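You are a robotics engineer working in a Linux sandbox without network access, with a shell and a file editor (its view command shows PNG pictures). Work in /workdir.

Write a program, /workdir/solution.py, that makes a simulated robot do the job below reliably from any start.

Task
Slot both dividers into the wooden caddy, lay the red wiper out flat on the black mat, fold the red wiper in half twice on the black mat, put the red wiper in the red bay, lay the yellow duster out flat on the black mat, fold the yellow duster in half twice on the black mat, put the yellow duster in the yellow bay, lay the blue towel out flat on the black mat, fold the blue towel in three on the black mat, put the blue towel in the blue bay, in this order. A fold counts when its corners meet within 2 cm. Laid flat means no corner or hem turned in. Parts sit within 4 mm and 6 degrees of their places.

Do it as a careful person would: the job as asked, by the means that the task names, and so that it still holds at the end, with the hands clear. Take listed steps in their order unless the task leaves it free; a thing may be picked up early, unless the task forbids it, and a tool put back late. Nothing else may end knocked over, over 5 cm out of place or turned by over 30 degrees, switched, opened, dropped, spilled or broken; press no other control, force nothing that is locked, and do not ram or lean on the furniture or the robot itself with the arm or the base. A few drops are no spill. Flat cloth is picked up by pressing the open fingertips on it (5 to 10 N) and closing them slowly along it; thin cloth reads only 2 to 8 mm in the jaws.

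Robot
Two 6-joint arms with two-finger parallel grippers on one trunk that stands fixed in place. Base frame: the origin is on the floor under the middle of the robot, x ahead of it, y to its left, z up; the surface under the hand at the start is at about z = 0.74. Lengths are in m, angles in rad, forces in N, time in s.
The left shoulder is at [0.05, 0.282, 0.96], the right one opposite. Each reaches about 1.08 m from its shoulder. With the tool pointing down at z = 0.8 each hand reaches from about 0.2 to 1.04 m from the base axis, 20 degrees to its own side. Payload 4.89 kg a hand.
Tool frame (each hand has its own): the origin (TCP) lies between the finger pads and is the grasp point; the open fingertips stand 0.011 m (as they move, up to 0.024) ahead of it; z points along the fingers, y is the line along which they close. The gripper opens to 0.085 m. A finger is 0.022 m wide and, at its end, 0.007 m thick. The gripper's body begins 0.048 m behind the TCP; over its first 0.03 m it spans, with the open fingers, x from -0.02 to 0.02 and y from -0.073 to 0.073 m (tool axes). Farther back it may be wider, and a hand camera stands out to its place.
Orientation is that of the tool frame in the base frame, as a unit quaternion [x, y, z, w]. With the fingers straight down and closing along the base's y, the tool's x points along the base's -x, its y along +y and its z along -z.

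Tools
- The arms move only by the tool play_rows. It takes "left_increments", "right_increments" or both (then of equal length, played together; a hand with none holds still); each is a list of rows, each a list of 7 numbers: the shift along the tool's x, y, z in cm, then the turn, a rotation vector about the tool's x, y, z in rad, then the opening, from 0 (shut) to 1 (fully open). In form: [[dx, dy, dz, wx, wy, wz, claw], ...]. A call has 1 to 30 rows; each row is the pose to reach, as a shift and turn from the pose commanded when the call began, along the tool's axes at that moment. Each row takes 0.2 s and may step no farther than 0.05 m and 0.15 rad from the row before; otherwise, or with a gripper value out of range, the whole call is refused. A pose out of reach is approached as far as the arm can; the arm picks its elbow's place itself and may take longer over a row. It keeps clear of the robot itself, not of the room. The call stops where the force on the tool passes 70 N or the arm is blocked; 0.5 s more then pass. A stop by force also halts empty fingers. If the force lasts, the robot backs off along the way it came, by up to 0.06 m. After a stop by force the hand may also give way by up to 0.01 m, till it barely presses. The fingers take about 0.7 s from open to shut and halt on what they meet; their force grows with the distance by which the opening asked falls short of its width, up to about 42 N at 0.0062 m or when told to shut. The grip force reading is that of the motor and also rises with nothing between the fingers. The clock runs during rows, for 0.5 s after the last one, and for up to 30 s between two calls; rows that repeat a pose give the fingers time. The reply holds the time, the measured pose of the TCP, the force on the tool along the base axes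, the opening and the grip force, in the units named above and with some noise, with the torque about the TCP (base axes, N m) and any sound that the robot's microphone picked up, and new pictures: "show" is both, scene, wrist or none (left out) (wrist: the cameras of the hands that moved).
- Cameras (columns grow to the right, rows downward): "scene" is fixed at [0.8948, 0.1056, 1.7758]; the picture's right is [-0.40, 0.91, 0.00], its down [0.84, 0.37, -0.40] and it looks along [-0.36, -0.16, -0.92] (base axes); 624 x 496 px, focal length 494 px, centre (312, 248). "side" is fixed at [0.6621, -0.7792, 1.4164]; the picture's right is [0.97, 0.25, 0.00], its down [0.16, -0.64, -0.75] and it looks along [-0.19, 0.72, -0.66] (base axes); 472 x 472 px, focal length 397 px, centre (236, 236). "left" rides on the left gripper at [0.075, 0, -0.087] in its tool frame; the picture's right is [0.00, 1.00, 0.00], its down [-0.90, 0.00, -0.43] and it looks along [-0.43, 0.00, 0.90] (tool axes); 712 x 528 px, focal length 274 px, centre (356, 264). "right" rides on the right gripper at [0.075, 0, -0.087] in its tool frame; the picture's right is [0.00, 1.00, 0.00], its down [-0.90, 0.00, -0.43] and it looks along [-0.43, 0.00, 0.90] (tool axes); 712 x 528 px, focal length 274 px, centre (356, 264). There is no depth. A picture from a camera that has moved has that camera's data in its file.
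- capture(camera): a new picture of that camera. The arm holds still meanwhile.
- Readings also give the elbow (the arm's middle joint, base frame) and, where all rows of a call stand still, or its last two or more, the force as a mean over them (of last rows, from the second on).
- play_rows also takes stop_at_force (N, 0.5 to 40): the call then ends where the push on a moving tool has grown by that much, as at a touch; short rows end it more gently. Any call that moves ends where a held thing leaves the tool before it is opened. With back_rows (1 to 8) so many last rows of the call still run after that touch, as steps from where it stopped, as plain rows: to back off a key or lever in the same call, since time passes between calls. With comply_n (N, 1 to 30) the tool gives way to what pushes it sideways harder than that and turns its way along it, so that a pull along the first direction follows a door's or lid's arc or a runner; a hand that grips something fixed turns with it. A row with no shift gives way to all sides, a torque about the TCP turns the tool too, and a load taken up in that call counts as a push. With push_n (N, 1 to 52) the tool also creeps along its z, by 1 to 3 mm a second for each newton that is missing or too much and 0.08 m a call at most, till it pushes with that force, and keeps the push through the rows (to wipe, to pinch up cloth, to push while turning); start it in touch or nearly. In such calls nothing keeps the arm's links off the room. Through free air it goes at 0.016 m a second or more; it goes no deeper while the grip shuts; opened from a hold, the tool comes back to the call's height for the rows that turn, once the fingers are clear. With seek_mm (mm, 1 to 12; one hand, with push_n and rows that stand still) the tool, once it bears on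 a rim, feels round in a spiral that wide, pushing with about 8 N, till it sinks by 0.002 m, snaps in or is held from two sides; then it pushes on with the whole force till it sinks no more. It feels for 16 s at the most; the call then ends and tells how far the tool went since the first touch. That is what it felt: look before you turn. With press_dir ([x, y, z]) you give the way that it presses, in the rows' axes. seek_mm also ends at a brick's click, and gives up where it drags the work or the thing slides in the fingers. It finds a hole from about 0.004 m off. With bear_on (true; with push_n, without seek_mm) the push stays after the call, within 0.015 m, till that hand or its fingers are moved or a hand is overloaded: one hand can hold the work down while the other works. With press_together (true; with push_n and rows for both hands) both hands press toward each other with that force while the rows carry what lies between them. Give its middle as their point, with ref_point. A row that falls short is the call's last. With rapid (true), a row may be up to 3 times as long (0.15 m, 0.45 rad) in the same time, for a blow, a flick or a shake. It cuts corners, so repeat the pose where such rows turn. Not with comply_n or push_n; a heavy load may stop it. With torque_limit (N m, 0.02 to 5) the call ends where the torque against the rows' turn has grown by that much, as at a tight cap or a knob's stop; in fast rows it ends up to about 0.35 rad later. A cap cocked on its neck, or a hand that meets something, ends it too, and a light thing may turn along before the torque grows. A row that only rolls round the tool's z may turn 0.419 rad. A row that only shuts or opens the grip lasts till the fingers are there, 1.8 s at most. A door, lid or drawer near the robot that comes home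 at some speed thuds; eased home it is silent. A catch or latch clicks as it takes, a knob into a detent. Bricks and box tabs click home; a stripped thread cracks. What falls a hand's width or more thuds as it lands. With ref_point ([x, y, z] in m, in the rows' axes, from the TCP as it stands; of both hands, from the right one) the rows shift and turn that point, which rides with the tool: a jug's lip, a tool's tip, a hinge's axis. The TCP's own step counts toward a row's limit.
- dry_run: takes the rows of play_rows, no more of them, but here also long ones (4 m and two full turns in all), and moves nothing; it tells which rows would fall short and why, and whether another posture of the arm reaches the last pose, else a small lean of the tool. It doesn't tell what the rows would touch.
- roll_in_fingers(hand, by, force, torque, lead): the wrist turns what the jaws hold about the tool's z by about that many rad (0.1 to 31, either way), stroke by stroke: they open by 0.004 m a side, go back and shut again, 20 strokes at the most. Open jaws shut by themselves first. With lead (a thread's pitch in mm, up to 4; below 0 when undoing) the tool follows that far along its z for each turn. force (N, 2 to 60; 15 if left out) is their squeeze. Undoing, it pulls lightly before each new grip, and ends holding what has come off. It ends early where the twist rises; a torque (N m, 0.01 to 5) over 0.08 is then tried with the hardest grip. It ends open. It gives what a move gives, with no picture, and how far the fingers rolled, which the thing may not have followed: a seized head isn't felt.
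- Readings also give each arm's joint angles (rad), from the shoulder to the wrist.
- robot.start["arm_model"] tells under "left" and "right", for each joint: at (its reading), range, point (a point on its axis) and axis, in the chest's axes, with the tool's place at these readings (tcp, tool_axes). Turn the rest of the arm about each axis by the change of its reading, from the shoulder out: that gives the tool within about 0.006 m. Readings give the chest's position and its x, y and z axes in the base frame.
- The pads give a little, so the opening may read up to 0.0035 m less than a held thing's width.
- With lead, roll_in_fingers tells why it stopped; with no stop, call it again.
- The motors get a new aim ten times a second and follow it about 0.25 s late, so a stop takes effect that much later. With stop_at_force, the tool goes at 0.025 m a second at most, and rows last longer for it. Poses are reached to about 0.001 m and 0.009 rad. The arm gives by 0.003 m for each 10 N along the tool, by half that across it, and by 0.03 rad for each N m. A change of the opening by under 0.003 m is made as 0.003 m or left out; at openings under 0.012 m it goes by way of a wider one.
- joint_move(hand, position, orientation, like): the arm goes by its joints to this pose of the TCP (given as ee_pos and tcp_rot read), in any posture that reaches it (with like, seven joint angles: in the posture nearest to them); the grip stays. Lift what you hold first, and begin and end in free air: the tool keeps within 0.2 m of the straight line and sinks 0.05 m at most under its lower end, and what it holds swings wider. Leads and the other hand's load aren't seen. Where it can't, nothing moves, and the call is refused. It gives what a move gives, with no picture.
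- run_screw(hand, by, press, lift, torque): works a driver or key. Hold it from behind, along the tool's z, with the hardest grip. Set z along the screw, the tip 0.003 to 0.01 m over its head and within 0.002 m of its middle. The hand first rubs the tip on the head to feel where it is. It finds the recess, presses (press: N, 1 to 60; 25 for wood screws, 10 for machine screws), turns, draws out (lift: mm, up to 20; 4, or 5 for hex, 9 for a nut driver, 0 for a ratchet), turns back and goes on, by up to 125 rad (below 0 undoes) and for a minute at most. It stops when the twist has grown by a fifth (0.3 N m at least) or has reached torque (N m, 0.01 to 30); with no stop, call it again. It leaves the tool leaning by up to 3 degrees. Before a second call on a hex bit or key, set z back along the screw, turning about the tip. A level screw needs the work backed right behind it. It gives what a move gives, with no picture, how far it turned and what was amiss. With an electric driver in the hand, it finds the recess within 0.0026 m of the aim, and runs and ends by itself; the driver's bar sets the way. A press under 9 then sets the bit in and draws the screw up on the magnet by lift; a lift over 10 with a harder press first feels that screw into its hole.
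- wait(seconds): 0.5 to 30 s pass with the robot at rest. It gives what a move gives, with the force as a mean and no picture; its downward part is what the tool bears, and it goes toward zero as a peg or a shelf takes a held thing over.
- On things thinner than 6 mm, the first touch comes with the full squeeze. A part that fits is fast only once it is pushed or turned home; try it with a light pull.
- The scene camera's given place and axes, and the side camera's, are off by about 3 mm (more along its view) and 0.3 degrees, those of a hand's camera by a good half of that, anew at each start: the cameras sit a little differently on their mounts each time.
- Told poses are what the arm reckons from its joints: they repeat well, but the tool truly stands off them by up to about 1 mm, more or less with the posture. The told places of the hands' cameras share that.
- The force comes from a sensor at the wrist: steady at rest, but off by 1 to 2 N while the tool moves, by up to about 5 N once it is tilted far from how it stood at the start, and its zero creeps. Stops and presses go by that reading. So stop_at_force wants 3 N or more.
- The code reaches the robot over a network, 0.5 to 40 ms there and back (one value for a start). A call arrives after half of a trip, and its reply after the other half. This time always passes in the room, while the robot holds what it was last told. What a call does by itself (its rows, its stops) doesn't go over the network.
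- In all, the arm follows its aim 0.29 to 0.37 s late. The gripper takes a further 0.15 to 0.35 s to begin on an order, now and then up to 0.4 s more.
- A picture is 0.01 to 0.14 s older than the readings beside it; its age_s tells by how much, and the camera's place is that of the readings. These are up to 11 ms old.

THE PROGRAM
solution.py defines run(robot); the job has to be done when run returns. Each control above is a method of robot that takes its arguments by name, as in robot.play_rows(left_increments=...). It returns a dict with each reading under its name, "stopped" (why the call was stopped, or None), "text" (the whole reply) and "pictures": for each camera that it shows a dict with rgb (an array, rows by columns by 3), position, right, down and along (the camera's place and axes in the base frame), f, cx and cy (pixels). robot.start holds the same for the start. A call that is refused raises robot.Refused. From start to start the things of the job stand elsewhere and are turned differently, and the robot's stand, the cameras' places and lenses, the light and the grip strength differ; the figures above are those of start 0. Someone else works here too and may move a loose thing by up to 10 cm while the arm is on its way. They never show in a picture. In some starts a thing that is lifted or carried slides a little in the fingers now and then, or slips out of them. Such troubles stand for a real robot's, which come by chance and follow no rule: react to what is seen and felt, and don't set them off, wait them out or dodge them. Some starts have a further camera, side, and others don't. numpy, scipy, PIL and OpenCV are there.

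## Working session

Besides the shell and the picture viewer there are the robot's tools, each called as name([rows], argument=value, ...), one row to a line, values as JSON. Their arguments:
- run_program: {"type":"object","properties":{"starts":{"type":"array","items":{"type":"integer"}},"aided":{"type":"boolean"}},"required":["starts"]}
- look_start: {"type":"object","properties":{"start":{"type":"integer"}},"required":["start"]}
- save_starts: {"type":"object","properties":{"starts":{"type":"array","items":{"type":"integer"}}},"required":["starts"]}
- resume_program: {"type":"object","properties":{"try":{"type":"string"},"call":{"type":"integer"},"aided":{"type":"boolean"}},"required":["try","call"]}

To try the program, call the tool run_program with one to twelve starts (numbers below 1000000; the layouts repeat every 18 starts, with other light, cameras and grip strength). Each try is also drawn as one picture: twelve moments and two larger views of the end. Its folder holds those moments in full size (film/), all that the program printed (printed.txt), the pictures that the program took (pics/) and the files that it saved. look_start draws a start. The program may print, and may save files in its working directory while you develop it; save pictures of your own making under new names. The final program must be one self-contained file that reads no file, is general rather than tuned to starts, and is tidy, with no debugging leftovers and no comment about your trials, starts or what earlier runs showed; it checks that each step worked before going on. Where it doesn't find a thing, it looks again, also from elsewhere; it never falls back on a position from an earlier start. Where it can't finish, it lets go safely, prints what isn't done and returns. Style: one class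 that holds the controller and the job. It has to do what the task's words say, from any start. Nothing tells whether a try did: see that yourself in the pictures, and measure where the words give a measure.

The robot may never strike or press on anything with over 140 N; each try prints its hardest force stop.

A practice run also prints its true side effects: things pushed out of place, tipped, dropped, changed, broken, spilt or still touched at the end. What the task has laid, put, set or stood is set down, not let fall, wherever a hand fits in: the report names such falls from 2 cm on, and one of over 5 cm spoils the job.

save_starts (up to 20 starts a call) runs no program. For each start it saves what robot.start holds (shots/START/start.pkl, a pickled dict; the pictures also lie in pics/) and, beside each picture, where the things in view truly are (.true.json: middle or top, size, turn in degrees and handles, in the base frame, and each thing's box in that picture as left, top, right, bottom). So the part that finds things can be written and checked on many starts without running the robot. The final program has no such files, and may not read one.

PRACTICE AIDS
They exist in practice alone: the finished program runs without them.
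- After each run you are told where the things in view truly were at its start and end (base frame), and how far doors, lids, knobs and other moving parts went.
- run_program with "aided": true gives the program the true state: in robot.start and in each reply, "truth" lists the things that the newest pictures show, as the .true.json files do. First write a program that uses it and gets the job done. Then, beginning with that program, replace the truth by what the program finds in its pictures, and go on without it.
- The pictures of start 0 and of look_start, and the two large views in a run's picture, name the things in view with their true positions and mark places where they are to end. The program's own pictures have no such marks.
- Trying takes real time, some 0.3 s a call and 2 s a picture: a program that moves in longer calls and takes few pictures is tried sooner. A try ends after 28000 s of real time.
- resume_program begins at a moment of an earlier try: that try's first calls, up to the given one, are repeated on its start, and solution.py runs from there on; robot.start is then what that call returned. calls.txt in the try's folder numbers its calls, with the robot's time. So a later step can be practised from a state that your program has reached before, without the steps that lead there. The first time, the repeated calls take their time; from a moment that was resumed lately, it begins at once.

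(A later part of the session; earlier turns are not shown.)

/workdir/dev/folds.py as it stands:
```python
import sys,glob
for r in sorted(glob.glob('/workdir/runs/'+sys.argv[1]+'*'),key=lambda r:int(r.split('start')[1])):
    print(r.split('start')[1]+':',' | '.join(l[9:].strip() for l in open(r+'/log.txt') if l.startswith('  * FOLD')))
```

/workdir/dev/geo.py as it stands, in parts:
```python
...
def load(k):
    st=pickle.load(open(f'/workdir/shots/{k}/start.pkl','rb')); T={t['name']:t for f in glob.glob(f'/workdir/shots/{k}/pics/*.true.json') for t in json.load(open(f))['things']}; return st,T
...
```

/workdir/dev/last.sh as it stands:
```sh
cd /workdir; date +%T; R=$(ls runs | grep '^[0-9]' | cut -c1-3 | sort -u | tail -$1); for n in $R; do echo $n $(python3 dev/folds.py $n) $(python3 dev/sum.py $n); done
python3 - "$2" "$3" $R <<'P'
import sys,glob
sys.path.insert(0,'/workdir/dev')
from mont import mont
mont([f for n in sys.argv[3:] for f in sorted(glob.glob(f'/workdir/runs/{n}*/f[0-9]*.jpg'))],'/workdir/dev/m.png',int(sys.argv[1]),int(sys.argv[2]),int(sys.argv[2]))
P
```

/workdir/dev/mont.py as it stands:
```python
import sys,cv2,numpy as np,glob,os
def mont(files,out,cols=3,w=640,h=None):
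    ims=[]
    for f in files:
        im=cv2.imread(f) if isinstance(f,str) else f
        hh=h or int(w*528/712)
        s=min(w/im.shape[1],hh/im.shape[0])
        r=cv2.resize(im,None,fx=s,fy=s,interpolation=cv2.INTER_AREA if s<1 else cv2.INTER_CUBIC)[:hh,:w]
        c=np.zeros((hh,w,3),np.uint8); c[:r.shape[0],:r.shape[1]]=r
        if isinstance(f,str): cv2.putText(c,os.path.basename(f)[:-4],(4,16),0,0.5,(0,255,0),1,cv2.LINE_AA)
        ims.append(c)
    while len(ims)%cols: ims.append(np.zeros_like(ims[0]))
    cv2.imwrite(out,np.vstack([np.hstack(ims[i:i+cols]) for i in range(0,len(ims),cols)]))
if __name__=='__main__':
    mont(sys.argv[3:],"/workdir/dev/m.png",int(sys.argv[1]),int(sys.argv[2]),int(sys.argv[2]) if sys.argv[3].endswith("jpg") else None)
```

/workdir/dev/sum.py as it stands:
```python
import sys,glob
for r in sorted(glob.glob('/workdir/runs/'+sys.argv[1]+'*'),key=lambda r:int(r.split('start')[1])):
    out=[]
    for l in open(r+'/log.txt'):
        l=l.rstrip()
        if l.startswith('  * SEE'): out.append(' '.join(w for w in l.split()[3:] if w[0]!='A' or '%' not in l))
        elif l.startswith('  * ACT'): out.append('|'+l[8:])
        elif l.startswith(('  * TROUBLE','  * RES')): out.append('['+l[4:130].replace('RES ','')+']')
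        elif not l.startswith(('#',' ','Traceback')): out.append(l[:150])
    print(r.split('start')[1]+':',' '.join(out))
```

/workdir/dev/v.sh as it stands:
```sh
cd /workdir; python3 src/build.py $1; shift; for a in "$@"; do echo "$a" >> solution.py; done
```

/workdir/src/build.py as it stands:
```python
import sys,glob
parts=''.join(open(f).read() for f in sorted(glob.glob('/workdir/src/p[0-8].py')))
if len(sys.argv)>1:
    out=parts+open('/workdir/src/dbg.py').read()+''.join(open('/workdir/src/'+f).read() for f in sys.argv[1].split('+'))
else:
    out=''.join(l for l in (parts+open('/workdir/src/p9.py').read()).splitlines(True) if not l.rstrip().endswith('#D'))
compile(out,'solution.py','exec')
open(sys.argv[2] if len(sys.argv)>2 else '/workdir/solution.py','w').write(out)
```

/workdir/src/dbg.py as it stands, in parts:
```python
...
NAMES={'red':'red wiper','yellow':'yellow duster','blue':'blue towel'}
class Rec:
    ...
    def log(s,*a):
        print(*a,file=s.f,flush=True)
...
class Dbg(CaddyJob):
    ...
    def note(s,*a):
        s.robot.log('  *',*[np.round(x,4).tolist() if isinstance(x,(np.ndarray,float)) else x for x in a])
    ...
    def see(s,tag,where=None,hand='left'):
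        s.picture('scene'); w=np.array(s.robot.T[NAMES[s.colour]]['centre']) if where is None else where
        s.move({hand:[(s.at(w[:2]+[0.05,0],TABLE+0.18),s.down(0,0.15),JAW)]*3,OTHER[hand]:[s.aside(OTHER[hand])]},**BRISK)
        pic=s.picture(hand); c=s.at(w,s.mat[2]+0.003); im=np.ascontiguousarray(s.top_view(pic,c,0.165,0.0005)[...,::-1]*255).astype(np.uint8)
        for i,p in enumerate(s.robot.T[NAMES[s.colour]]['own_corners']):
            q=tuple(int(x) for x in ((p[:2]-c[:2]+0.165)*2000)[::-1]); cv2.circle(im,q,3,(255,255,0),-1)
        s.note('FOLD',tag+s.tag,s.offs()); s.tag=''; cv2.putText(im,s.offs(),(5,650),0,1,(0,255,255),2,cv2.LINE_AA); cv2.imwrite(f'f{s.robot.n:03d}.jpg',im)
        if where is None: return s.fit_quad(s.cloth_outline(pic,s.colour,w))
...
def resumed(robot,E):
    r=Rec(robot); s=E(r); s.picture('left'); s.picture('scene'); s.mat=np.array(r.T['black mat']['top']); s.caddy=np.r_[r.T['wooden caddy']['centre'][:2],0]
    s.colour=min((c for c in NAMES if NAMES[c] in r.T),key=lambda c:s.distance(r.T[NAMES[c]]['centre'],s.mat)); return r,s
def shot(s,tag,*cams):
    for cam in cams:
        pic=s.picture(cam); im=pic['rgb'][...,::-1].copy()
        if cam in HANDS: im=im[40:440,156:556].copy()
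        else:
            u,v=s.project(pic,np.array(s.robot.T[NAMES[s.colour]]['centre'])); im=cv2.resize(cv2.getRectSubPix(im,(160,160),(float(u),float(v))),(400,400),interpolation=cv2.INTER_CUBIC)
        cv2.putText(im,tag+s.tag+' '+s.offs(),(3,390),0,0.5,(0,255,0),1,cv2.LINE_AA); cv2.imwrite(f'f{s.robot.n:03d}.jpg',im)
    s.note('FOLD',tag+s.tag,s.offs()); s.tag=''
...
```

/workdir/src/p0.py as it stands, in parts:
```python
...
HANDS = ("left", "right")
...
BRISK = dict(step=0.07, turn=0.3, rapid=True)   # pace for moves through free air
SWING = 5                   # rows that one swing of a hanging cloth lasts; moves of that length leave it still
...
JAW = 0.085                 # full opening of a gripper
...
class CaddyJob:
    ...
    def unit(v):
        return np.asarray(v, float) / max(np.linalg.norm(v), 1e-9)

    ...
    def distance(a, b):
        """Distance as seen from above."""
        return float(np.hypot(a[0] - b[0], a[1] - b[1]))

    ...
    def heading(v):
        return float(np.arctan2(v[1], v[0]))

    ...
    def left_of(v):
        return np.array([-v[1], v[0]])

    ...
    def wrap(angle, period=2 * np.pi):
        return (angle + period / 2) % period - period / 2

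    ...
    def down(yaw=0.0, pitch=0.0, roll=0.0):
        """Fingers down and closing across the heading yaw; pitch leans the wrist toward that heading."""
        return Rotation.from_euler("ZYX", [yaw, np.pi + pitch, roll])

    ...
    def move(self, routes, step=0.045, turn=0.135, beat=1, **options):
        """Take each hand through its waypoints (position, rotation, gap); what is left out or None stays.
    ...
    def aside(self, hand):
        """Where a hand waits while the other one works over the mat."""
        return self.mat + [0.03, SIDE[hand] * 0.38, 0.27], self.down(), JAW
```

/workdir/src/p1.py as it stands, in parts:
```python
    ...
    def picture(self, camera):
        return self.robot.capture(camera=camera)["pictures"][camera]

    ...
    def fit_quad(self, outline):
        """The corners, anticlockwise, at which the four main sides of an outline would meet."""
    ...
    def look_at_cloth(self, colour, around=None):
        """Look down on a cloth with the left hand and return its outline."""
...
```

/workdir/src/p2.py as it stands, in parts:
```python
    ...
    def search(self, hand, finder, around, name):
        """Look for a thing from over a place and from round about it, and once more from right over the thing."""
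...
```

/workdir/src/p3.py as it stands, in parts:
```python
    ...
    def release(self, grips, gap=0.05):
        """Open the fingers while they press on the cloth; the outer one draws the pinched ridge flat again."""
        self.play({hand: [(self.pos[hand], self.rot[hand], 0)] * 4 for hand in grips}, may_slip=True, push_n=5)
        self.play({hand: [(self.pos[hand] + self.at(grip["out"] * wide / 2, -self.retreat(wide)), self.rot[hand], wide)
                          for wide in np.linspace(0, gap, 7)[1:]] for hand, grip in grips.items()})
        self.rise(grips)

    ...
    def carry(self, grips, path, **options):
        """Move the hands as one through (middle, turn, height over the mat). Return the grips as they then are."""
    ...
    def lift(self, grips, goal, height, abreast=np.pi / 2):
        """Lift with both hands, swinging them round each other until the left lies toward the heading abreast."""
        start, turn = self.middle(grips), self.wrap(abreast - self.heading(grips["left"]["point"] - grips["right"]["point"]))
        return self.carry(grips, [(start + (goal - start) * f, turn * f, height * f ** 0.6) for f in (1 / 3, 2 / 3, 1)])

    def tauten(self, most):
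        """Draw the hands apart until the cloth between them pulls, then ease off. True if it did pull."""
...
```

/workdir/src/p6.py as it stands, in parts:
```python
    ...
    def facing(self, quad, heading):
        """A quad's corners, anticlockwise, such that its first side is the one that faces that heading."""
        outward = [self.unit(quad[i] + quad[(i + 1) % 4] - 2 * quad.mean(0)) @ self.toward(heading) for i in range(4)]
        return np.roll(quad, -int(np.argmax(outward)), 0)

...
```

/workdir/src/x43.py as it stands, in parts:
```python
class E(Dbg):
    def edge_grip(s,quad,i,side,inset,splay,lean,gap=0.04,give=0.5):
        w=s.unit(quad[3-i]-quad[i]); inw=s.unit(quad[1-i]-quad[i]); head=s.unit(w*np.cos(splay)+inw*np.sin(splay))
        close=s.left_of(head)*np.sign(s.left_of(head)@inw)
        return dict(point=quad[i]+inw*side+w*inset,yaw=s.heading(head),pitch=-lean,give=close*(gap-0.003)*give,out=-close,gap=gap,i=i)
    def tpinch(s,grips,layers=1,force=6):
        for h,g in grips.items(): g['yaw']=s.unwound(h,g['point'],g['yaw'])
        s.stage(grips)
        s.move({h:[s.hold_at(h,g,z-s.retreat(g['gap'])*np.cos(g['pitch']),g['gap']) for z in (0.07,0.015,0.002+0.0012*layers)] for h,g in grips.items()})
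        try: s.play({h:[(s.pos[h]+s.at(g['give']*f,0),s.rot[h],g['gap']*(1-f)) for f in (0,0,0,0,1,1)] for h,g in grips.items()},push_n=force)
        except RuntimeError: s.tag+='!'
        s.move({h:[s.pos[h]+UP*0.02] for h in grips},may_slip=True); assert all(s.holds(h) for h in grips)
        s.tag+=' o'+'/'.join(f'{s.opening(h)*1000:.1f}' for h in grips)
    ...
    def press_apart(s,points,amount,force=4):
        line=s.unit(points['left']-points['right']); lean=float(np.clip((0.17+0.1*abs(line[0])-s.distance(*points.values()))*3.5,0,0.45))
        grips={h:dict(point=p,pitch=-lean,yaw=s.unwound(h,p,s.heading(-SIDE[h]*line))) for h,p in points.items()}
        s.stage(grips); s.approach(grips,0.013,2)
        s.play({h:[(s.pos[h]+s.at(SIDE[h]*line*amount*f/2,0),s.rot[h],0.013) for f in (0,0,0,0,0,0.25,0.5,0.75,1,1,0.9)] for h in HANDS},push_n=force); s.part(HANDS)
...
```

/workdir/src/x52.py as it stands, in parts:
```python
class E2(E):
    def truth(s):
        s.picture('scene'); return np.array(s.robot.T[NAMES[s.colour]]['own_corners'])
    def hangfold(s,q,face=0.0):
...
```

resume_program(try="050_start8", call=34, aided=true)

```text
start 8: the program ran to its end; ended at 83 s after 31 calls; force stops 0; side effects: none; picture: runs/054_start8/film.png
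truly, at the start (base frame, m): long divider middle [0.869, -0.218, 0.772], turned -72.0 degrees; short divider middle [0.831, -0.231, 0.772], turned -72.0 degrees; red wiper middle [0.775, 0.136, 0.758], its own corners [[0.716, 0.223, 0.758], [0.71, 0.139, 0.742], [0.831, 0.101, 0.741], [0.793, 0.208, 0.741]], 24% lying open; black mat top [0.512, 0.125, 0.744], turned -90.0 degrees; red bay top [0.472, -0.155, 0.746], turned -90.0 degrees; yellow duster middle [0.973, 0.147, 0.753], its own corners [[0.956, 0.261, 0.741], [0.949, 0.17, 0.74], [0.94, 0.021, 0.741], [0.976, 0.175, 0.763]], 23% lying open; yellow bay top [0.662, -0.155, 0.746], turned -90.0 degrees; blue towel middle [0.685, 0.417, 0.757], its own corners [[0.704, 0.509, 0.741], [0.726, 0.397, 0.741], [0.666, 0.329, 0.741], [0.572, 0.373, 0.741]], 26% lying open; blue bay top [0.567, -0.31, 0.746], turned -90.0 degrees; long stitching lock middle [0.722, -0.59, 0.748], turned -90.0 degrees; short stitching lock middle [0.722, -0.54, 0.748], turned -96.0 degrees; medium stitching lock middle [0.722, -0.64, 0.748], turned -84.0 degrees; red scrap tray middle [0.727, 0.565, 0.756], turned -90.0 degrees
truly, at the end (base frame, m): long divider middle [0.567, -0.241, 0.77], turned 0.0 degrees; short divider middle [0.831, -0.231, 0.772], turned -72.0 degrees; red wiper middle [0.563, 0.138, 0.757], its own corners [[0.648, 0.233, 0.746], [0.533, 0.059, 0.746], [0.669, 0.118, 0.745], [0.511, 0.09, 0.752]], 34% lying open; black mat top [0.512, 0.125, 0.744], turned -90.0 degrees; red bay top [0.472, -0.155, 0.746], turned -90.0 degrees; yellow duster middle [0.973, 0.147, 0.753], its own corners [[0.956, 0.261, 0.741], [0.949, 0.17, 0.74], [0.94, 0.021, 0.741], [0.976, 0.175, 0.763]], 23% lying open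; yellow bay top [0.662, -0.155, 0.746], turned -90.0 degrees; blue towel middle [0.685, 0.417, 0.757], its own corners [[0.704, 0.509, 0.741], [0.726, 0.397, 0.741], [0.666, 0.329, 0.741], [0.572, 0.373, 0.741]], 26% lying open; blue bay top [0.567, -0.31, 0.746], turned -90.0 degrees; wooden caddy middle [0.567, -0.225, 0.762], turned -90.0 degrees; divider rest middle [0.85, -0.224, 0.752], turned -72.0 degrees; short stitching lock middle [0.722, -0.54, 0.748], turned -96.0 degrees
```

resume_program(try="053_start5", call=29, aided=true)

```text
start 5: the program ran to its end; ended at 78 s after 31 calls; force stops 0; side effects: none; picture: runs/055_start5/film.png
truly, at the start (base frame, m): long divider middle [0.761, -0.22, 0.772], turned -88.0 degrees; short divider middle [0.721, -0.221, 0.772], turned -88.0 degrees; red wiper middle [0.653, 0.142, 0.754], its own corners [[0.596, 0.221, 0.741], [0.612, 0.161, 0.741], [0.692, 0.138, 0.763], [0.605, 0.202, 0.748]], 25% lying open; black mat top [0.412, 0.125, 0.744], turned -90.0 degrees; red bay top [0.372, -0.155, 0.746], turned -90.0 degrees; yellow duster middle [0.87, 0.131, 0.754], its own corners [[0.867, 0.245, 0.743], [0.844, 0.157, 0.74], [0.877, -0.004, 0.741], [0.867, 0.17, 0.76]], 21% lying open; yellow bay top [0.562, -0.155, 0.746], turned -90.0 degrees; blue towel middle [0.619, 0.416, 0.759], its own corners [[0.63, 0.484, 0.744], [0.669, 0.4, 0.741], [0.603, 0.33, 0.741], [0.506, 0.376, 0.741]], 27% lying open; blue bay top [0.467, -0.31, 0.746], turned -90.0 degrees; divider rest middle [0.741, -0.221, 0.752], turned -88.0 degrees; wooden caddy middle [0.467, -0.225, 0.762], turned -90.0 degrees; red scrap tray middle [0.627, 0.565, 0.756], turned -90.0 degrees
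truly, at the end (base frame, m): long divider middle [0.743, -0.226, 0.772], turned -99.0 degrees; short divider middle [0.701, -0.219, 0.772], turned -99.0 degrees; red wiper middle [0.322, 0.188, 0.76], its own corners [[0.373, 0.239, 0.749], [0.375, 0.203, 0.747], [0.331, 0.162, 0.745], [0.344, 0.237, 0.769]], 25% lying open; black mat top [0.412, 0.125, 0.744], turned -90.0 degrees; red bay top [0.372, -0.155, 0.746], turned -90.0 degrees; yellow duster middle [0.87, 0.131, 0.754], its own corners [[0.867, 0.245, 0.743], [0.844, 0.157, 0.74], [0.877, -0.004, 0.741], [0.867, 0.17, 0.76]], 21% lying open; yellow bay top [0.562, -0.155, 0.746], turned -90.0 degrees; blue towel middle [0.619, 0.416, 0.759], its own corners [[0.63, 0.484, 0.744], [0.669, 0.4, 0.741], [0.603, 0.33, 0.741], [0.506, 0.376, 0.741]], 27% lying open; blue bay top [0.467, -0.31, 0.746], turned -90.0 degrees; wooden caddy middle [0.467, -0.225, 0.762], turned -90.0 degrees; divider rest middle [0.722, -0.223, 0.752], turned -99.0 degrees; short stitching lock middle [0.622, -0.54, 0.748], turned -96.0 degrees
```

```bash
cd /workdir && sh dev/last.sh 2 4 400
```

```text
09:06:31
054 8: hang o2.9 03:-113,94 12:-92,-38 | [[200, 43, 236], [184, -11, 91], [175, 24, 0], [161, -51, 123]] | half 01:-95,92 32:0,-79 | [[26, 38, 95], [51, -54, 1], [158, 34, 1], [-23, -45, 1]] | [[84, 86, 38], [63, -27, 2], [157, 36, 1], [-55, -27, 6]] | [[109, 101, 9], [54, -40, 1], [156, 37, 1], [-53, -7, 12]] | down 01:82,145 32:-206,-45 h63 | f2 03:137,143 12:-136,-59 h47 8: 24%
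055 5: hang o6.1 03:0,1 12:-92,6 | [[203, 7, 249], [187, -4, 171], [66, -8, 78], [187, 6, 249]] | half -46,2 31,-1 62,-3 -46,1 | [[24, 6, 108], [11, 3, 32], [-55, 1, 1], [7, 5, 108]] | [[-41, 66, 53], [-39, 76, 17], [-63, 23, 1], [-57, 64, 53]] | [[-51, 113, 24], [-42, 101, 12], [-71, 43, 1], [-68, 111, 24]] | down 12,28 18,-1 -24,-57 -4,29 =92 h63 | f2 17,29 19,-7 -25,-48 -12,27 =88 h55 5: 25%
```

View /workdir/dev/m.png

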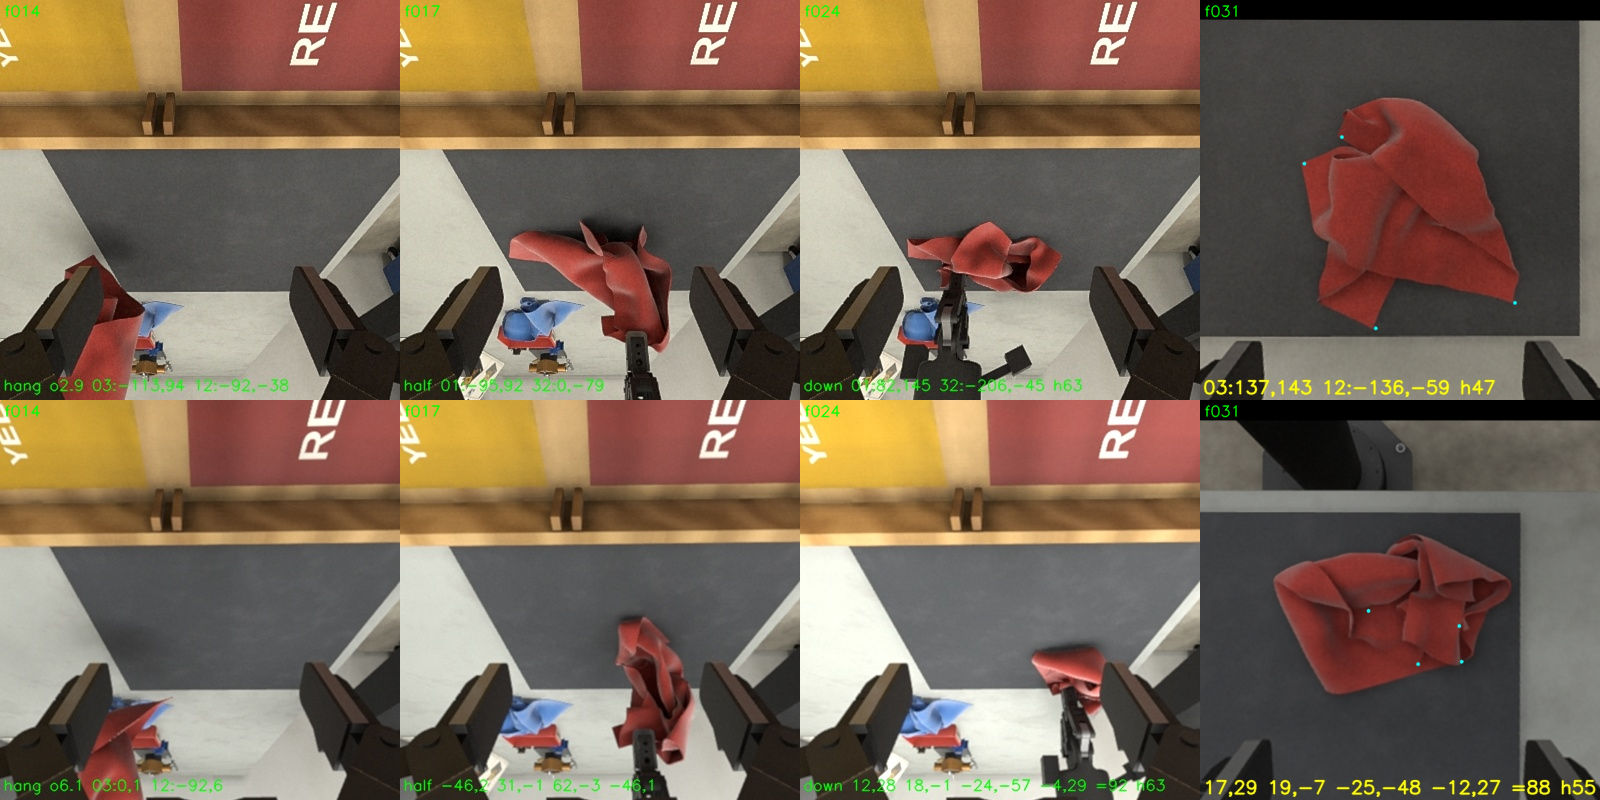

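```bash
cd /workdir
cat > src/x54.py <<'E'
class E2(E):
    def truth(s,tag=''):
        s.picture('scene'); T=np.array(s.robot.T[NAMES[s.colour]]['own_corners']); s.note('FOLD',tag,str(np.int32((T-s.mat)*1000).tolist()).replace(' ','')); return T
    def hangfold(s,q):
        q=s.facing(q,0); grips={}
        for h,i in zip(HANDS,(1,0)):
            g=s.edge_grip(q,i,0.028,0.016,0,0); g['yaw']=s.wrap(g['yaw'],np.pi); grips[h]=g
        s.tpinch(grips)
        P=lambda a:s.mat[:2]+[a,0.012]
        grips=s.lift(grips,P(0.2),0.26); s.tauten(max(0.28-s.distance(*s.pos.values()),0.02))
        s.carry(grips,[(P(0.2),0,0.225)],beat=SWING)
        s.carry(grips,[(P(a),0,z) for a,z in ((0.13,0.195),(0,0.115))],step=0.035)
        T=s.truth()
        for back,z in ((0.04,0.06),(0.02,0.028),(0,0.006)):
            low=T[np.argsort(T[:,2])[:2]][:,:2]; low=low[np.argsort(-low[:,1])]; turn=s.wrap(s.heading(low[0]-low[1])-s.heading(s.pos['left']-s.pos['right'])); o=s.left_of(s.unit(low[1]-low[0]))
            end=low.mean(0)-o*0.016
            grips=s.carry(grips,[(end-o*back,turn,z)],step=0.025)
            if z>0.05: T=s.truth()
        s.release(grips,0.045); k=s.facing(s.see('f1'),0)
        s.press_apart({h:k[i]+s.unit(k[1-i]-k[i])*0.02-[0.018,0] for h,i in zip(HANDS,(1,0))},0.03); return s.see('str')
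    def hang2(s,q,side=0.056,gap=0.044,force=8):
        q=s.facing(q,np.pi/2); i=int(q[1][0]>q[0][0]); h='left'
        g=s.edge_grip(q,i,side,0.018,0,0,gap,0); g['yaw']=s.wrap(g['yaw']+np.pi); turn=-g['yaw']; grips={h:g}
        s.tpinch(grips,2,force)
        P=lambda a:s.mat[:2]+[a,0]
        s.carry(grips,[(g['point']-[0,0.03],0,0.12),(g['point']-[0,0.06],0,0.28)])
        grips=s.carry(grips,[(P(0.17),turn,z) for z in (0.29,0.245)],beat=SWING)
        s.move({'right':[(s.mat+[0.06,-0.2,0.1],s.down(np.pi/2,-0.9),JAW)]},**BRISK)
        s.shot('hang','right'); s.truth()
        grips=s.carry(grips,[(P(a),0,z) for a,z in ((0.11,0.2),(-0.01,0.115))],step=0.035)
        s.shot('half','right'); T=s.truth()
        for back,z in ((0.035,0.06),(0.015,0.03),(0,0.009)):
            k=np.argsort(T[:,2]) if z>0.05 else k
            end=T[k[:2]].mean(0)[:2]+[-0.018,side]
            grips=s.carry(grips,[(end-[back,0],0,z)],step=0.025)
            if z>0.02: T=s.truth()
        s.shot('down','left'); s.release({h:dict(g,out=np.zeros(2))},0.075); s.move({'right':[s.aside('right')]},**BRISK); return s.see('f2')
def run(robot):
    r,s=resumed(robot,E2)
    try:
        s.hang2(s.hangfold(s.fit_quad(s.look_at_cloth(s.colour))))
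    except Exception: r.log(traceback.format_exc())
E
sh dev/v.sh x43.py+x54.py
```

```text
(no output)
```

resume_program(try="030_start8", call=182, aided=true)

```text
start 8: the program ran to its end; ended at 350 s after 58 calls; force stops 0; side effects: none; picture: runs/056_start8/film.png
truly, at the start (base frame, m): long divider middle [0.869, -0.218, 0.772], turned -72.0 degrees; short divider middle [0.831, -0.231, 0.772], turned -72.0 degrees; red wiper middle [0.775, 0.136, 0.758], its own corners [[0.716, 0.223, 0.758], [0.71, 0.139, 0.742], [0.831, 0.101, 0.741], [0.793, 0.208, 0.741]], 24% lying open; black mat top [0.512, 0.125, 0.744], turned -90.0 degrees; red bay top [0.472, -0.155, 0.746], turned -90.0 degrees; yellow duster middle [0.973, 0.147, 0.753], its own corners [[0.956, 0.261, 0.741], [0.949, 0.17, 0.74], [0.94, 0.021, 0.741], [0.976, 0.175, 0.763]], 23% lying open; yellow bay top [0.662, -0.155, 0.746], turned -90.0 degrees; blue towel middle [0.685, 0.417, 0.757], its own corners [[0.704, 0.509, 0.741], [0.726, 0.397, 0.741], [0.666, 0.329, 0.741], [0.572, 0.373, 0.741]], 26% lying open; blue bay top [0.567, -0.31, 0.746], turned -90.0 degrees; long stitching lock middle [0.722, -0.59, 0.748], turned -90.0 degrees; short stitching lock middle [0.722, -0.54, 0.748], turned -96.0 degrees; medium stitching lock middle [0.722, -0.64, 0.748], turned -84.0 degrees; red scrap tray middle [0.727, 0.565, 0.756], turned -90.0 degrees
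truly, at the end (base frame, m): long divider middle [0.567, -0.241, 0.77], turned 0.0 degrees; short divider middle [0.567, -0.155, 0.77], turned 90.0 degrees; red wiper middle [0.526, 0.156, 0.758], its own corners [[0.577, 0.131, 0.751], [0.553, 0.155, 0.758], [0.555, 0.041, 0.748], [0.608, 0.187, 0.745]], 28% lying open; black mat top [0.512, 0.125, 0.744], turned -90.0 degrees; red bay top [0.472, -0.155, 0.746], turned -90.0 degrees; yellow duster middle [0.973, 0.147, 0.753], its own corners [[0.956, 0.261, 0.741], [0.949, 0.17, 0.74], [0.94, 0.021, 0.741], [0.976, 0.175, 0.763]], 23% lying open; yellow bay top [0.662, -0.155, 0.746], turned -90.0 degrees; blue towel middle [0.685, 0.417, 0.757], its own corners [[0.704, 0.509, 0.741], [0.726, 0.397, 0.741], [0.666, 0.329, 0.741], [0.572, 0.373, 0.741]], 26% lying open; blue bay top [0.567, -0.31, 0.746], turned -90.0 degrees; wooden caddy middle [0.567, -0.225, 0.762], turned -90.0 degrees; divider rest middle [0.849, -0.224, 0.752], turned -72.0 degrees; short stitching lock middle [0.722, -0.54, 0.748], turned -96.0 degrees
```

resume_program(try="030_start5", call=127, aided=true)

```text
start 5: the program ran to its end; ended at 275 s after 58 calls; force stops 0; side effects: none; picture: runs/057_start5/film.png
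truly, at the start (base frame, m): long divider middle [0.761, -0.22, 0.772], turned -88.0 degrees; short divider middle [0.721, -0.221, 0.772], turned -88.0 degrees; red wiper middle [0.653, 0.142, 0.754], its own corners [[0.596, 0.221, 0.741], [0.612, 0.161, 0.741], [0.692, 0.138, 0.763], [0.605, 0.202, 0.748]], 25% lying open; black mat top [0.412, 0.125, 0.744], turned -90.0 degrees; red bay top [0.372, -0.155, 0.746], turned -90.0 degrees; yellow duster middle [0.87, 0.131, 0.754], its own corners [[0.867, 0.245, 0.743], [0.844, 0.157, 0.74], [0.877, -0.004, 0.741], [0.867, 0.17, 0.76]], 21% lying open; yellow bay top [0.562, -0.155, 0.746], turned -90.0 degrees; blue towel middle [0.619, 0.416, 0.759], its own corners [[0.63, 0.484, 0.744], [0.669, 0.4, 0.741], [0.603, 0.33, 0.741], [0.506, 0.376, 0.741]], 27% lying open; blue bay top [0.467, -0.31, 0.746], turned -90.0 degrees; divider rest middle [0.741, -0.221, 0.752], turned -88.0 degrees; wooden caddy middle [0.467, -0.225, 0.762], turned -90.0 degrees; red scrap tray middle [0.627, 0.565, 0.756], turned -90.0 degrees
truly, at the end (base frame, m): long divider middle [0.468, -0.241, 0.77], turned -180.0 degrees; short divider middle [0.467, -0.155, 0.77], turned -90.0 degrees; red wiper middle [0.652, 0.142, 0.754], its own corners [[0.596, 0.222, 0.741], [0.612, 0.161, 0.741], [0.692, 0.138, 0.764], [0.606, 0.205, 0.747]], 25% lying open; black mat top [0.412, 0.125, 0.744], turned -90.0 degrees; red bay top [0.372, -0.156, 0.746], turned -90.0 degrees; yellow duster middle [0.503, 0.145, 0.752], its own corners [[0.532, 0.075, 0.745], [0.545, 0.144, 0.745], [0.548, 0.09, 0.752], [0.509, 0.098, 0.762]], 29% lying open; yellow bay top [0.562, -0.156, 0.746], turned -90.0 degrees; blue towel middle [0.619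, 0.416, 0.759], its own corners [[0.63, 0.484, 0.744], [0.669, 0.4, 0.741], [0.603, 0.33, 0.741], [0.506, 0.376, 0.741]], 27% lying open; blue bay top [0.467, -0.311, 0.746], turned -90.0 degrees; wooden caddy middle [0.467, -0.225, 0.762], turned -90.0 degrees; divider rest middle [0.741, -0.221, 0.752], turned -88.0 degrees; short stitching lock middle [0.622, -0.54, 0.748], turned -96.0 degrees
```

```bash
cd /workdir && sh dev/last.sh 2 6 320
```

```text
09:14:03
056 8: [[110,124,1],[15,109,104],[15,-74,114],[77,-127,1]] | [[111,125,1],[58,93,45],[45,-82,59],[75,-126,1]] | f1 o7.9/3.3 d174 F2 01:19,34 32:-3,-24 h26 | str 01:22,19 32:-17,-26 h26 | hang o4.4 01:18,-13 32:22,20 | [[190,-20,211],[163,-7,229],[162,-61,58],[153,-39,37]] | half -34,2 -53,12 42,-62 46,46 | [[11,-17,80],[-17,-7,99],[50,-81,5],[84,25,1]] | [[36,9,27],[7,20,44],[47,-82,4],[87,44,1]] | [[49,3,6],[24,24,20],[47,-82,4],[88,43,1]] | down -4,7 -20,28 -12,-81 36,45 =135 h45 | f2 01:24,-24 32:53,146 h45 8: 95%
057 5: [[19,-80,113],[119,-97,1],[100,143,9],[16,104,102]] | [[80,-72,58],[119,-97,1],[100,144,8],[62,112,48]] | f1 o2.1/2.3 d184 F2 01:-5,4 32:0,-11 h12 | str 01:-4,-3 32:-2,-11 h11 | hang o8.0 01:-20,-49 32:-128,-49 | [[163,-46,22],[144,3,2],[228,36,82],[184,-12,210]] | half 01:0,-65 32:-82,-29 | [[116,-54,2],[138,10,2],[125,9,5],[5,-20,86]] | [[116,-55,1],[137,11,2],[129,6,4],[79,0,43]] | [[115,-57,1],[137,11,2],[134,2,3],[94,-3,22]] | down -5,-46 8,23 17,13 -20,9 =70 h33 | f2 -2,-27 12,42 14,-12 -24,-4 =70 h31 5: 95%
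```

View /workdir/dev/m.png

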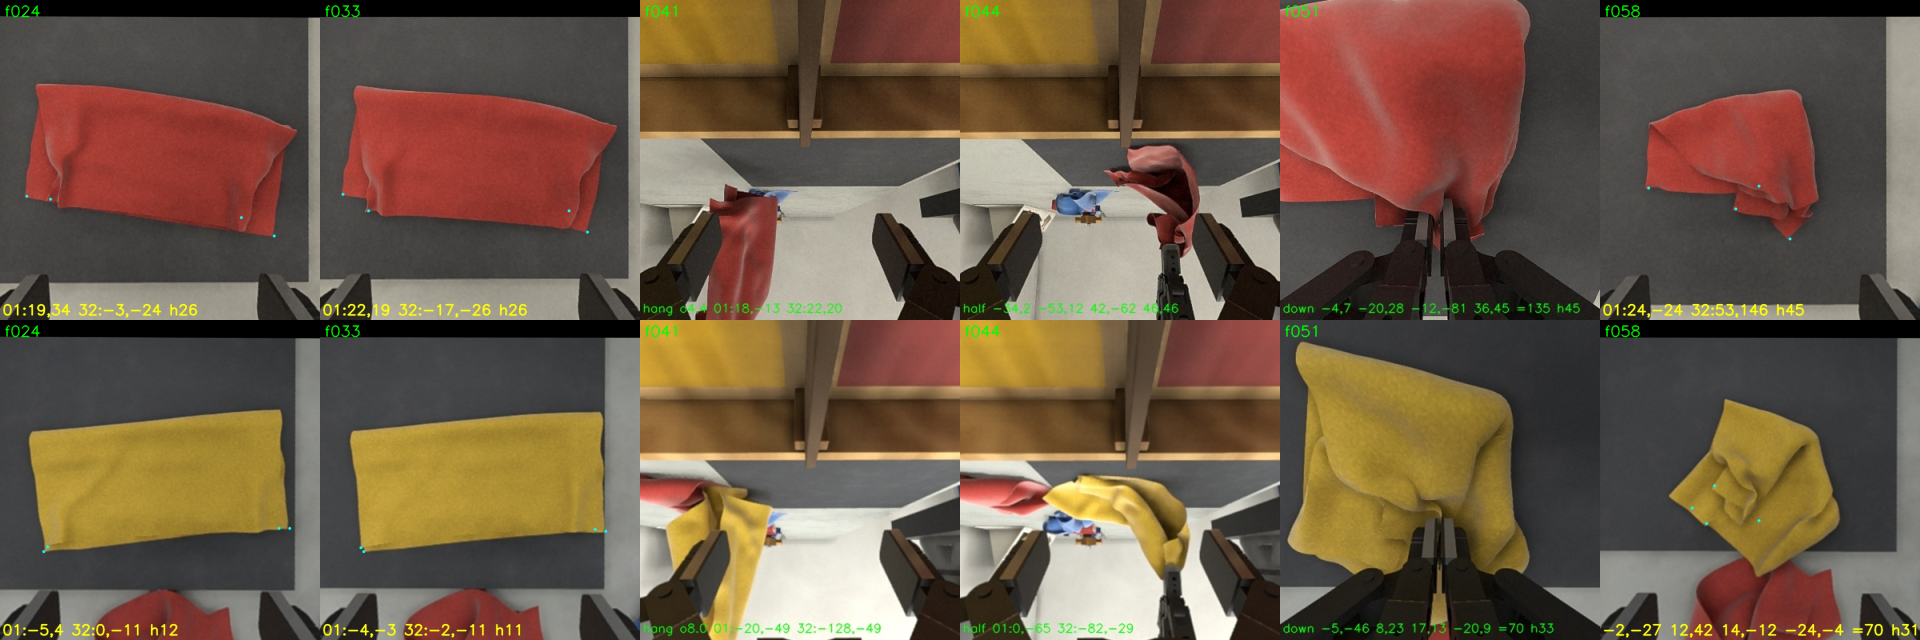

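```bash
cd /workdir
python3 dev/folds.py 028 | cut -c1-520; python3 dev/folds.py 030 | cut -c1-520; python3 - <<'P'
import sys,glob
sys.path.insert(0,'/workdir/dev')
from mont import mont
fs=[f for n in ('026','028','030') for d in sorted(glob.glob(f'/workdir/runs/{n}*')) if len(glob.glob(d+'/f[0-9]*.jpg'))>=3 for f in sorted(glob.glob(d+'/f[0-9]*.jpg'))[-3:]]
print(len(fs)); mont(fs,'/workdir/dev/m.png',9,210,210)
P
```

```text
7: 
0: red 0.034
1: yellow 0.042
2: red 0.05
3: blue 0.034
4: red 0.042
5: yellow 0.05 | air 01:1,0 32:24,4 | down 01:1,-1 32:98,32 h29 | f1 o2.3/2.1 01:1,-1 32:98,29 h27 | air -6,12 1,7 13,-21 -8,3 | down 9,7 13,5 24,-17 -45,5 =73 h34 | f2 o2.7/2.3 8,7 12,4 24,-18 -44,7 =73 h32 | air -5,6 0,5 23,-20 -19,8 | down 2,7 5,6 28,-22 -34,10 =70 h40 | bay o2.3/1.7 2,7 5,6 28,-22 -34,10 =70 h33
6: yellow 0.034
7: blue 0.042
8: red 0.05 | air 01:-8,33 32:20,6 | down 01:-17,33 32:16,9 h19 | f1 o2.4/6.8 01:-18,34 32:16,8 h20 | air 16,2 -12,2 -2,-6 -1,1 | down 19,1 -34,-3 11,-4 4,5 =53 h30 | f2 o4.8/3.3 20,2 -34,-2 11,-4 4,6 =54 h27 | air 12,1 18,-9 -24,7 -8,0 | down 7,5 14,-10 -13,3 -9,2 =34 h41 | bay hov7.3/3.5 7,4 15,-10 -13,3 -8,2 =35 h36
9: yellow 0.034
10: yellow 0.042
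11: blue 0.05 | pinched -122,128 -118,-128 123,-123 118,123 h32 | down -44,128 -40,-126 45,-122 39,121 h22 | f3 o2.5/2.5 -44,128 -39,-127 45,-123 38,122 h14 | air 90,-20 18,77 -158,-27 50,-29 | bay o2.5 85,-11 43,76 -181,-29 52,-36 h31
12
```

View /workdir/dev/m.png

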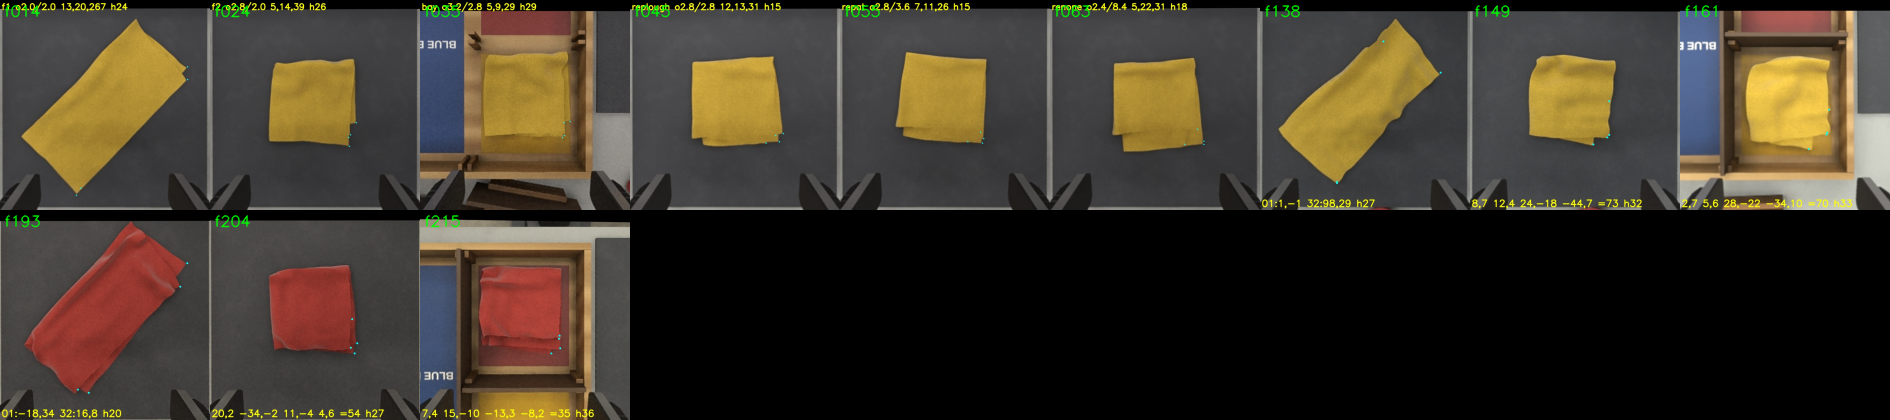

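```bash
cd /workdir && python3 - <<'P'
import pickle,numpy as np
d=pickle.load(open('shots/0/start.pkl','rb'))
for h in ('left','right'):
    m=d['arm_model'][h]; print(h,[ (j['at'],j['range']) for j in m['joints']] if 'joints' in m else m)
for k in range(18):
    d=pickle.load(open(f'shots/{k}/start.pkl','rb')); print(k,np.round(d['pictures']['scene']['position'],2),end='; ')
P
cat dev/geo.py dev/folds.py dev/sum.py; grep -n "push_n" runs/056_start8/log.txt | cut -c1-220
```

```text
left {'at': [0.07505, 0.06336, 0.0, 1.86541, 1.92876, 1.57045, 0.07505], 'range': [[-2.96706, 2.96706], [-1.65806, 1.95477], [0.0, 0.0], [0.03491, 2.86234], [-1.15192, 4.76475], [-2.96706, 2.96706], [-3.05433, 3.05433]], 'point': [[0.06, 0.42, 0.0], [0.0497, 0.2824, 0.0], [0.0497, 0.2824, 0.0], [0.0863, 0.411, 0.4241], [0.4524, 0.3835, 0.2868], [0.4429, 0.2568, 0.2868], [0.5426, 0.2493, 0.1868]], 'axis': [[0.0, 0.0, -1.0], [0.075, 0.9972, 0.0], [0.0, 0.0, 0.0], [0.075, 0.9972, 0.0], [-0.075, -0.9972, 0.0], [0.9972, -0.075, 0.0], [0.0, 0.0003, 1.0]], 'slides': [False, False, False, False, False, False, False], 'tcp': [0.5426, 0.2493, 0.0448], 'tool_axes': [[-1.0, 0.0, 0.0], [0.0, 1.0, -0.0003], [0.0, -0.0003, -1.0]]}
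right {'at': [0.22044, 0.09058, 0.0, 1.77308, 1.86471, 1.5701, 0.22148], 'range': [[-2.96706, 2.96706], [-1.65806, 1.95477], [0.0, 0.0], [0.03491, 2.86234], [-1.15192, 4.76475], [-2.96706, 2.96706], [-3.05433, 3.05433]], 'point': [[0.06, -0.42, 0.0], [0.0298, -0.2853, 0.0], [0.0298, -0.2853, 0.0], [0.096, -0.4048, 0.4233], [0.4622, -0.3227, 0.3101], [0.4344, -0.1987, 0.3101], [0.5321, -0.1768, 0.2102]], 'axis': [[0.0, 0.0, 1.0], [-0.2187, 0.9758, 0.0], [0.0, 0.0, 0.0], [-0.2187, 0.9758, 0.0], [0.2187, -0.9758, 0.0], [-0.9758, -0.2187, -0.001], [0.0008, 0.0009, -1.0]], 'slides': [False, False, False, False, False, False, False], 'tcp': [0.5322, -0.1767, 0.0681], 'tool_axes': [[-1.0, 0.001, -0.0008], [0.001, 1.0, 0.0009], [0.0008, 0.0009, -1.0]]}
0 [0.89 0.11 1.78]; 1 [ 0.75 -0.12  1.8 ]; 2 [ 0.7  -0.02  1.84]; 3 [0.86 0.26 2.12]; 4 [ 0.8  -0.21  1.81]; 5 [0.82 0.15 1.8 ]; 6 [0.37 0.09 1.8 ]; 7 [ 0.27 -0.11  1.78]; 8 [ 0.94 -0.17  1.88]; 9 [0.74 0.12 1.87]; 10 [ 0.72 -0.02  1.83]; 11 [ 0.66 -0.11  1.83]; 12 [ 0.77 -0.2   1.85]; 13 [0.62 0.28 1.81]; 14 [0.66 0.06 1.83]; 15 [ 0.77 -0.06  1.81]; 16 [0.72 0.09 1.84]; 17 [0.65 0.41 1.8 ]; import pickle,json,sys,cv2,glob,warnings,numpy as np
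warnings.simplefilter('ignore')
sys.path.insert(0,'/workdir'); import solution
J=solution.CaddyJob.__new__(solution.CaddyJob); J.note=lambda *a:None
def load(k):
    st=pickle.load(open(f'/workdir/shots/{k}/start.pkl','rb')); T={t['name']:t for f in glob.glob(f'/workdir/shots/{k}/pics/*.true.json') for t in json.load(open(f))['things']}; return st,T
def lp(f):
    d=pickle.load(open(f,'rb')); p=d['pic']; p['rgb']=cv2.imdecode(p['rgb'],1); return p,{t['name']:t for t in d['truth'] or []}
import sys,glob
for r in sorted(glob.glob('/workdir/runs/'+sys.argv[1]+'*'),key=lambda r:int(r.split('start')[1])):
    print(r.split('start')[1]+':',' | '.join(l[9:].strip() for l in open(r+'/log.txt') if l.startswith('  * FOLD')))
import sys,glob
for r in sorted(glob.glob('/workdir/runs/'+sys.argv[1]+'*'),key=lambda r:int(r.split('start')[1])):
    out=[]
    for l in open(r+'/log.txt'):
        l=l.rstrip()
        if l.startswith('  * SEE'): out.append(' '.join(w for w in l.split()[3:] if w[0]!='A' or '%' not in l))
        elif l.startswith('  * ACT'): out.append('|'+l[8:])
        elif l.startswith(('  * TROUBLE','  * RES')): out.append('['+l[4:130].replace('RES ','')+']')
        elif not l.startswith(('#',' ','Traceback')): out.append(l[:150])
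    print(r.split('start')[1]+':',' '.join(out))
9:#7 284.2 {'push_n': 6} | L [0.6323,0.2258,0.7702] F[0.5,1.0,8.5] o7.9 | R [0.6279,0.0645,0.7697] F[-0.9,0.9,9.2] o3.3
23:#19 298.3 {'push_n': 5} | L [0.6022,0.2101,0.7725] F[1.0,0.3,2.5] o2.9 | R [0.5769,0.0416,0.7706] F[-1.0,-0.8,5.3] o3.3
32:#27 311.8 {'push_n': 4} | L [0.6091,0.2412,0.7714] F[-0.2,-1.6,4.9] o12.8 | R [0.5735,-0.0018,0.7699] F[0.3,1.5,3.4] o13.2
42:#36 324.8 {'push_n': 8} | L [0.5705,0.2385,0.773] F[1.6,-0.3,9.5] o4.8
65:#52 342.0 {'push_n': 5} | L [0.5625,0.1606,0.7787] F[-1.4,0.0,4.5] o4.0
```

```bash
cd /workdir && sed -n 8,16p runs/056_start8/log.txt | cut -c1-200; grep -n -A7 "push_n': 8" runs/057_start5/log.txt | cut -c1-200; python3 - <<'P'
import glob,re
for f in sorted(glob.glob('/workdir/runs/0[23]*/log.txt')):
    L=[l for l in open(f) if l.startswith('#')]
    for i,l in enumerate(L):
        if "push_n': 6" in l:
            for h in 'LR':
                seq=[m.group(1) for x in L[i:i+8] for m in [re.search(r'\| '+h+r' \S+ \S+ o([\d.]+)',x)] if m]
                if '| '+h in l and seq and 5.5<float(seq[0])<13: print(f[14:26],h,*seq[:6],end=' ;; ')
P
```

```text
#6 280.6  | L [0.6315,0.2447,0.7695] F[0.2,-0.2,0.4] o40.5 | R [0.6288,0.0456,0.7684] F[-0.9,-0.6,3.0] o40.5
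#7 284.2 {'push_n': 6} | L [0.6323,0.2258,0.7702] F[0.5,1.0,8.5] o7.9 | R [0.6279,0.0645,0.7697] F[-0.9,0.9,9.2] o3.3
#8 285.1  | L [0.6316,0.2262,0.7852] F[0.1,-0.1,-0.5] o7.9 | R [0.6279,0.0638,0.7847] F[-0.6,0.1,0.7] o3.3
#9 287.1  | L [0.7138,0.2181,1.029] F[0.7,-0.1,-0.5] o7.9 | R [0.7107,0.0581,1.0278] F[-0.2,-0.2,1.2] o3.3
#10 288.6 {'stop_at_force': 3} | L [0.7135,0.2252,1.0287] F[0.4,-2.0,-0.7] o7.9 | R [0.7107,0.051,1.0279] F[0.0,2.6,1.6] o3.3 STOP stopped in row 5 (left hand): the force on the tool changed by as muc
#11 289.5  | L [0.7143,0.2222,1.0288] F[-0.1,0.6,-0.4] o7.9 | R [0.7112,0.0536,1.0282] F[0.0,0.9,0.6] o3.3
#12 291.1  | L [0.7132,0.2211,0.9933] F[0.2,-0.2,0.3] o7.9 | R [0.7103,0.0524,0.9932] F[-0.2,-0.3,0.7] o3.3
#13 293.4  | L [0.5129,0.2215,0.8828] F[0.7,-0.3,0.4] o7.9 | R [0.5088,0.0514,0.884] F[-0.4,0.0,0.8] o3.3
#14 293.4 capture{'camera': 'scene'}
42:#36 247.9 {'push_n': 8} | L [0.4601,0.2671,0.7701] F[-1.4,-0.8,8.6] o8.0
43-#37 248.8  | L [0.4592,0.2671,0.7869] F[0.1,-0.3,-1.0] o8.0
44-#38 250.9  | L [0.4608,0.2074,1.0482] F[0.4,-0.7,-0.9] o8.0
45-#39 255.6  | L [0.5835,0.1258,1.013] F[0.7,-0.6,-0.2] o2.1
46-#40 258.1 {'rapid': True} | R [0.4712,-0.0764,0.8428] F[0.3,1.9,1.5] o85.3
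47-#41 258.1 capture{'camera': 'right'}
48-  * FOLD hang o8.0 01:-20,-49 32:-128,-49
49-#42 258.1 capture{'camera': 'scene'}
020_start0/l L 6.4 4.0 4.0 4.0 4.0 4.0 ;; 020_start1/l R 8.5 2.3 2.3 2.9 2.3 2.3 ;; 020_start10/ L 6.1 3.2 3.2 3.2 3.2 3.2 ;; 020_start2/l L 9.5 9.5 9.5 9.5 9.5 9.5 ;; 020_start2/l R 9.5 9.5 9.5 9.5 9.5 9.5 ;; 020_start2/l R 6.1 3.7 3.7 3.7 3.7 3.7 ;; 020_start3/l L 8.0 7.3 5.9 5.3 5.3 5.3 ;; 020_start4/l L 7.0 3.2 3.2 3.2 3.2 3.2 ;; 020_start6/l L 6.5 4.8 4.8 4.8 4.8 ;; 020_start7/l L 7.2 6.4 6.4 6.0 6.0 3.2 ;; 020_start8/l R 9.2 8.8 8.8 8.8 8.8 8.8 ;; 020_start9/l L 9.2 8.4 8.4 8.0 7.6 3.6 ;; 023_start12/ L 5.9 3.7 3.7 3.7 3.3 3.3 ;; 023_start12/ L 9.2 9.2 9.2 9.2 9.2 9.2 ;; 023_start12/ R 5.9 3.0 3.0 3.0 3.0 3.0 ;; 023_start7/l L 8.4 8.4 8.4 8.4 8.4 8.4 ;; 023_start8/l L 8.8 8.8 8.8 2.9 2.9 2.9 ;; 023_start9/l L 10.0 10.0 9.2 9.2 9.2 9.2 ;; 024_start0/l L 7.6 4.4 4.4 4.4 4.4 4.4 ;; 024_start1/l L 5.9 2.0 2.0 2.0 2.0 2.0 ;; 024_start1/l R 9.2 9.2 9.2 9.2 9.2 9.2 ;; 024_start11/ L 8.1 2.8 2.8 2.8 2.8 2.8 ;; 024_start2/l L 9.2 9.2 2.7 2.7 2.7 2.7 ;; 024_start2/l R 9.5 9.5 2.7 2.7 2.7 2.7 ;; 024_start2/l R 8.2 3.1 3.1 3.1 3.1 3.1 ;; 024_start2/l R 9.5 9.5 9.5 9.5 9.5 9.5 ;; 024_start2/l L 8.5 8.2 3.1 3.1 3.1 3.1 ;; 024_start2/l R 9.5 9.5 9.5 9.5 9.5 9.5 ;; 030_start8/l R 7.3 6.8 3.3 3.5 24.4 24.4 ;; 030_start8/l L 6.8 4.8 4.8 5.9 24.0 24.0 ;; 030_start8/l R 7.3 3.3 3.3 3.3 23.5 23.5 ;; 037_start8/l R 8.8 8.8 8.8 8.8 50.4 ;; 038_start5/l R 7.1 2.3 2.3 2.3 50.0 ;; 039_start5/l R 6.1 ;; 
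```

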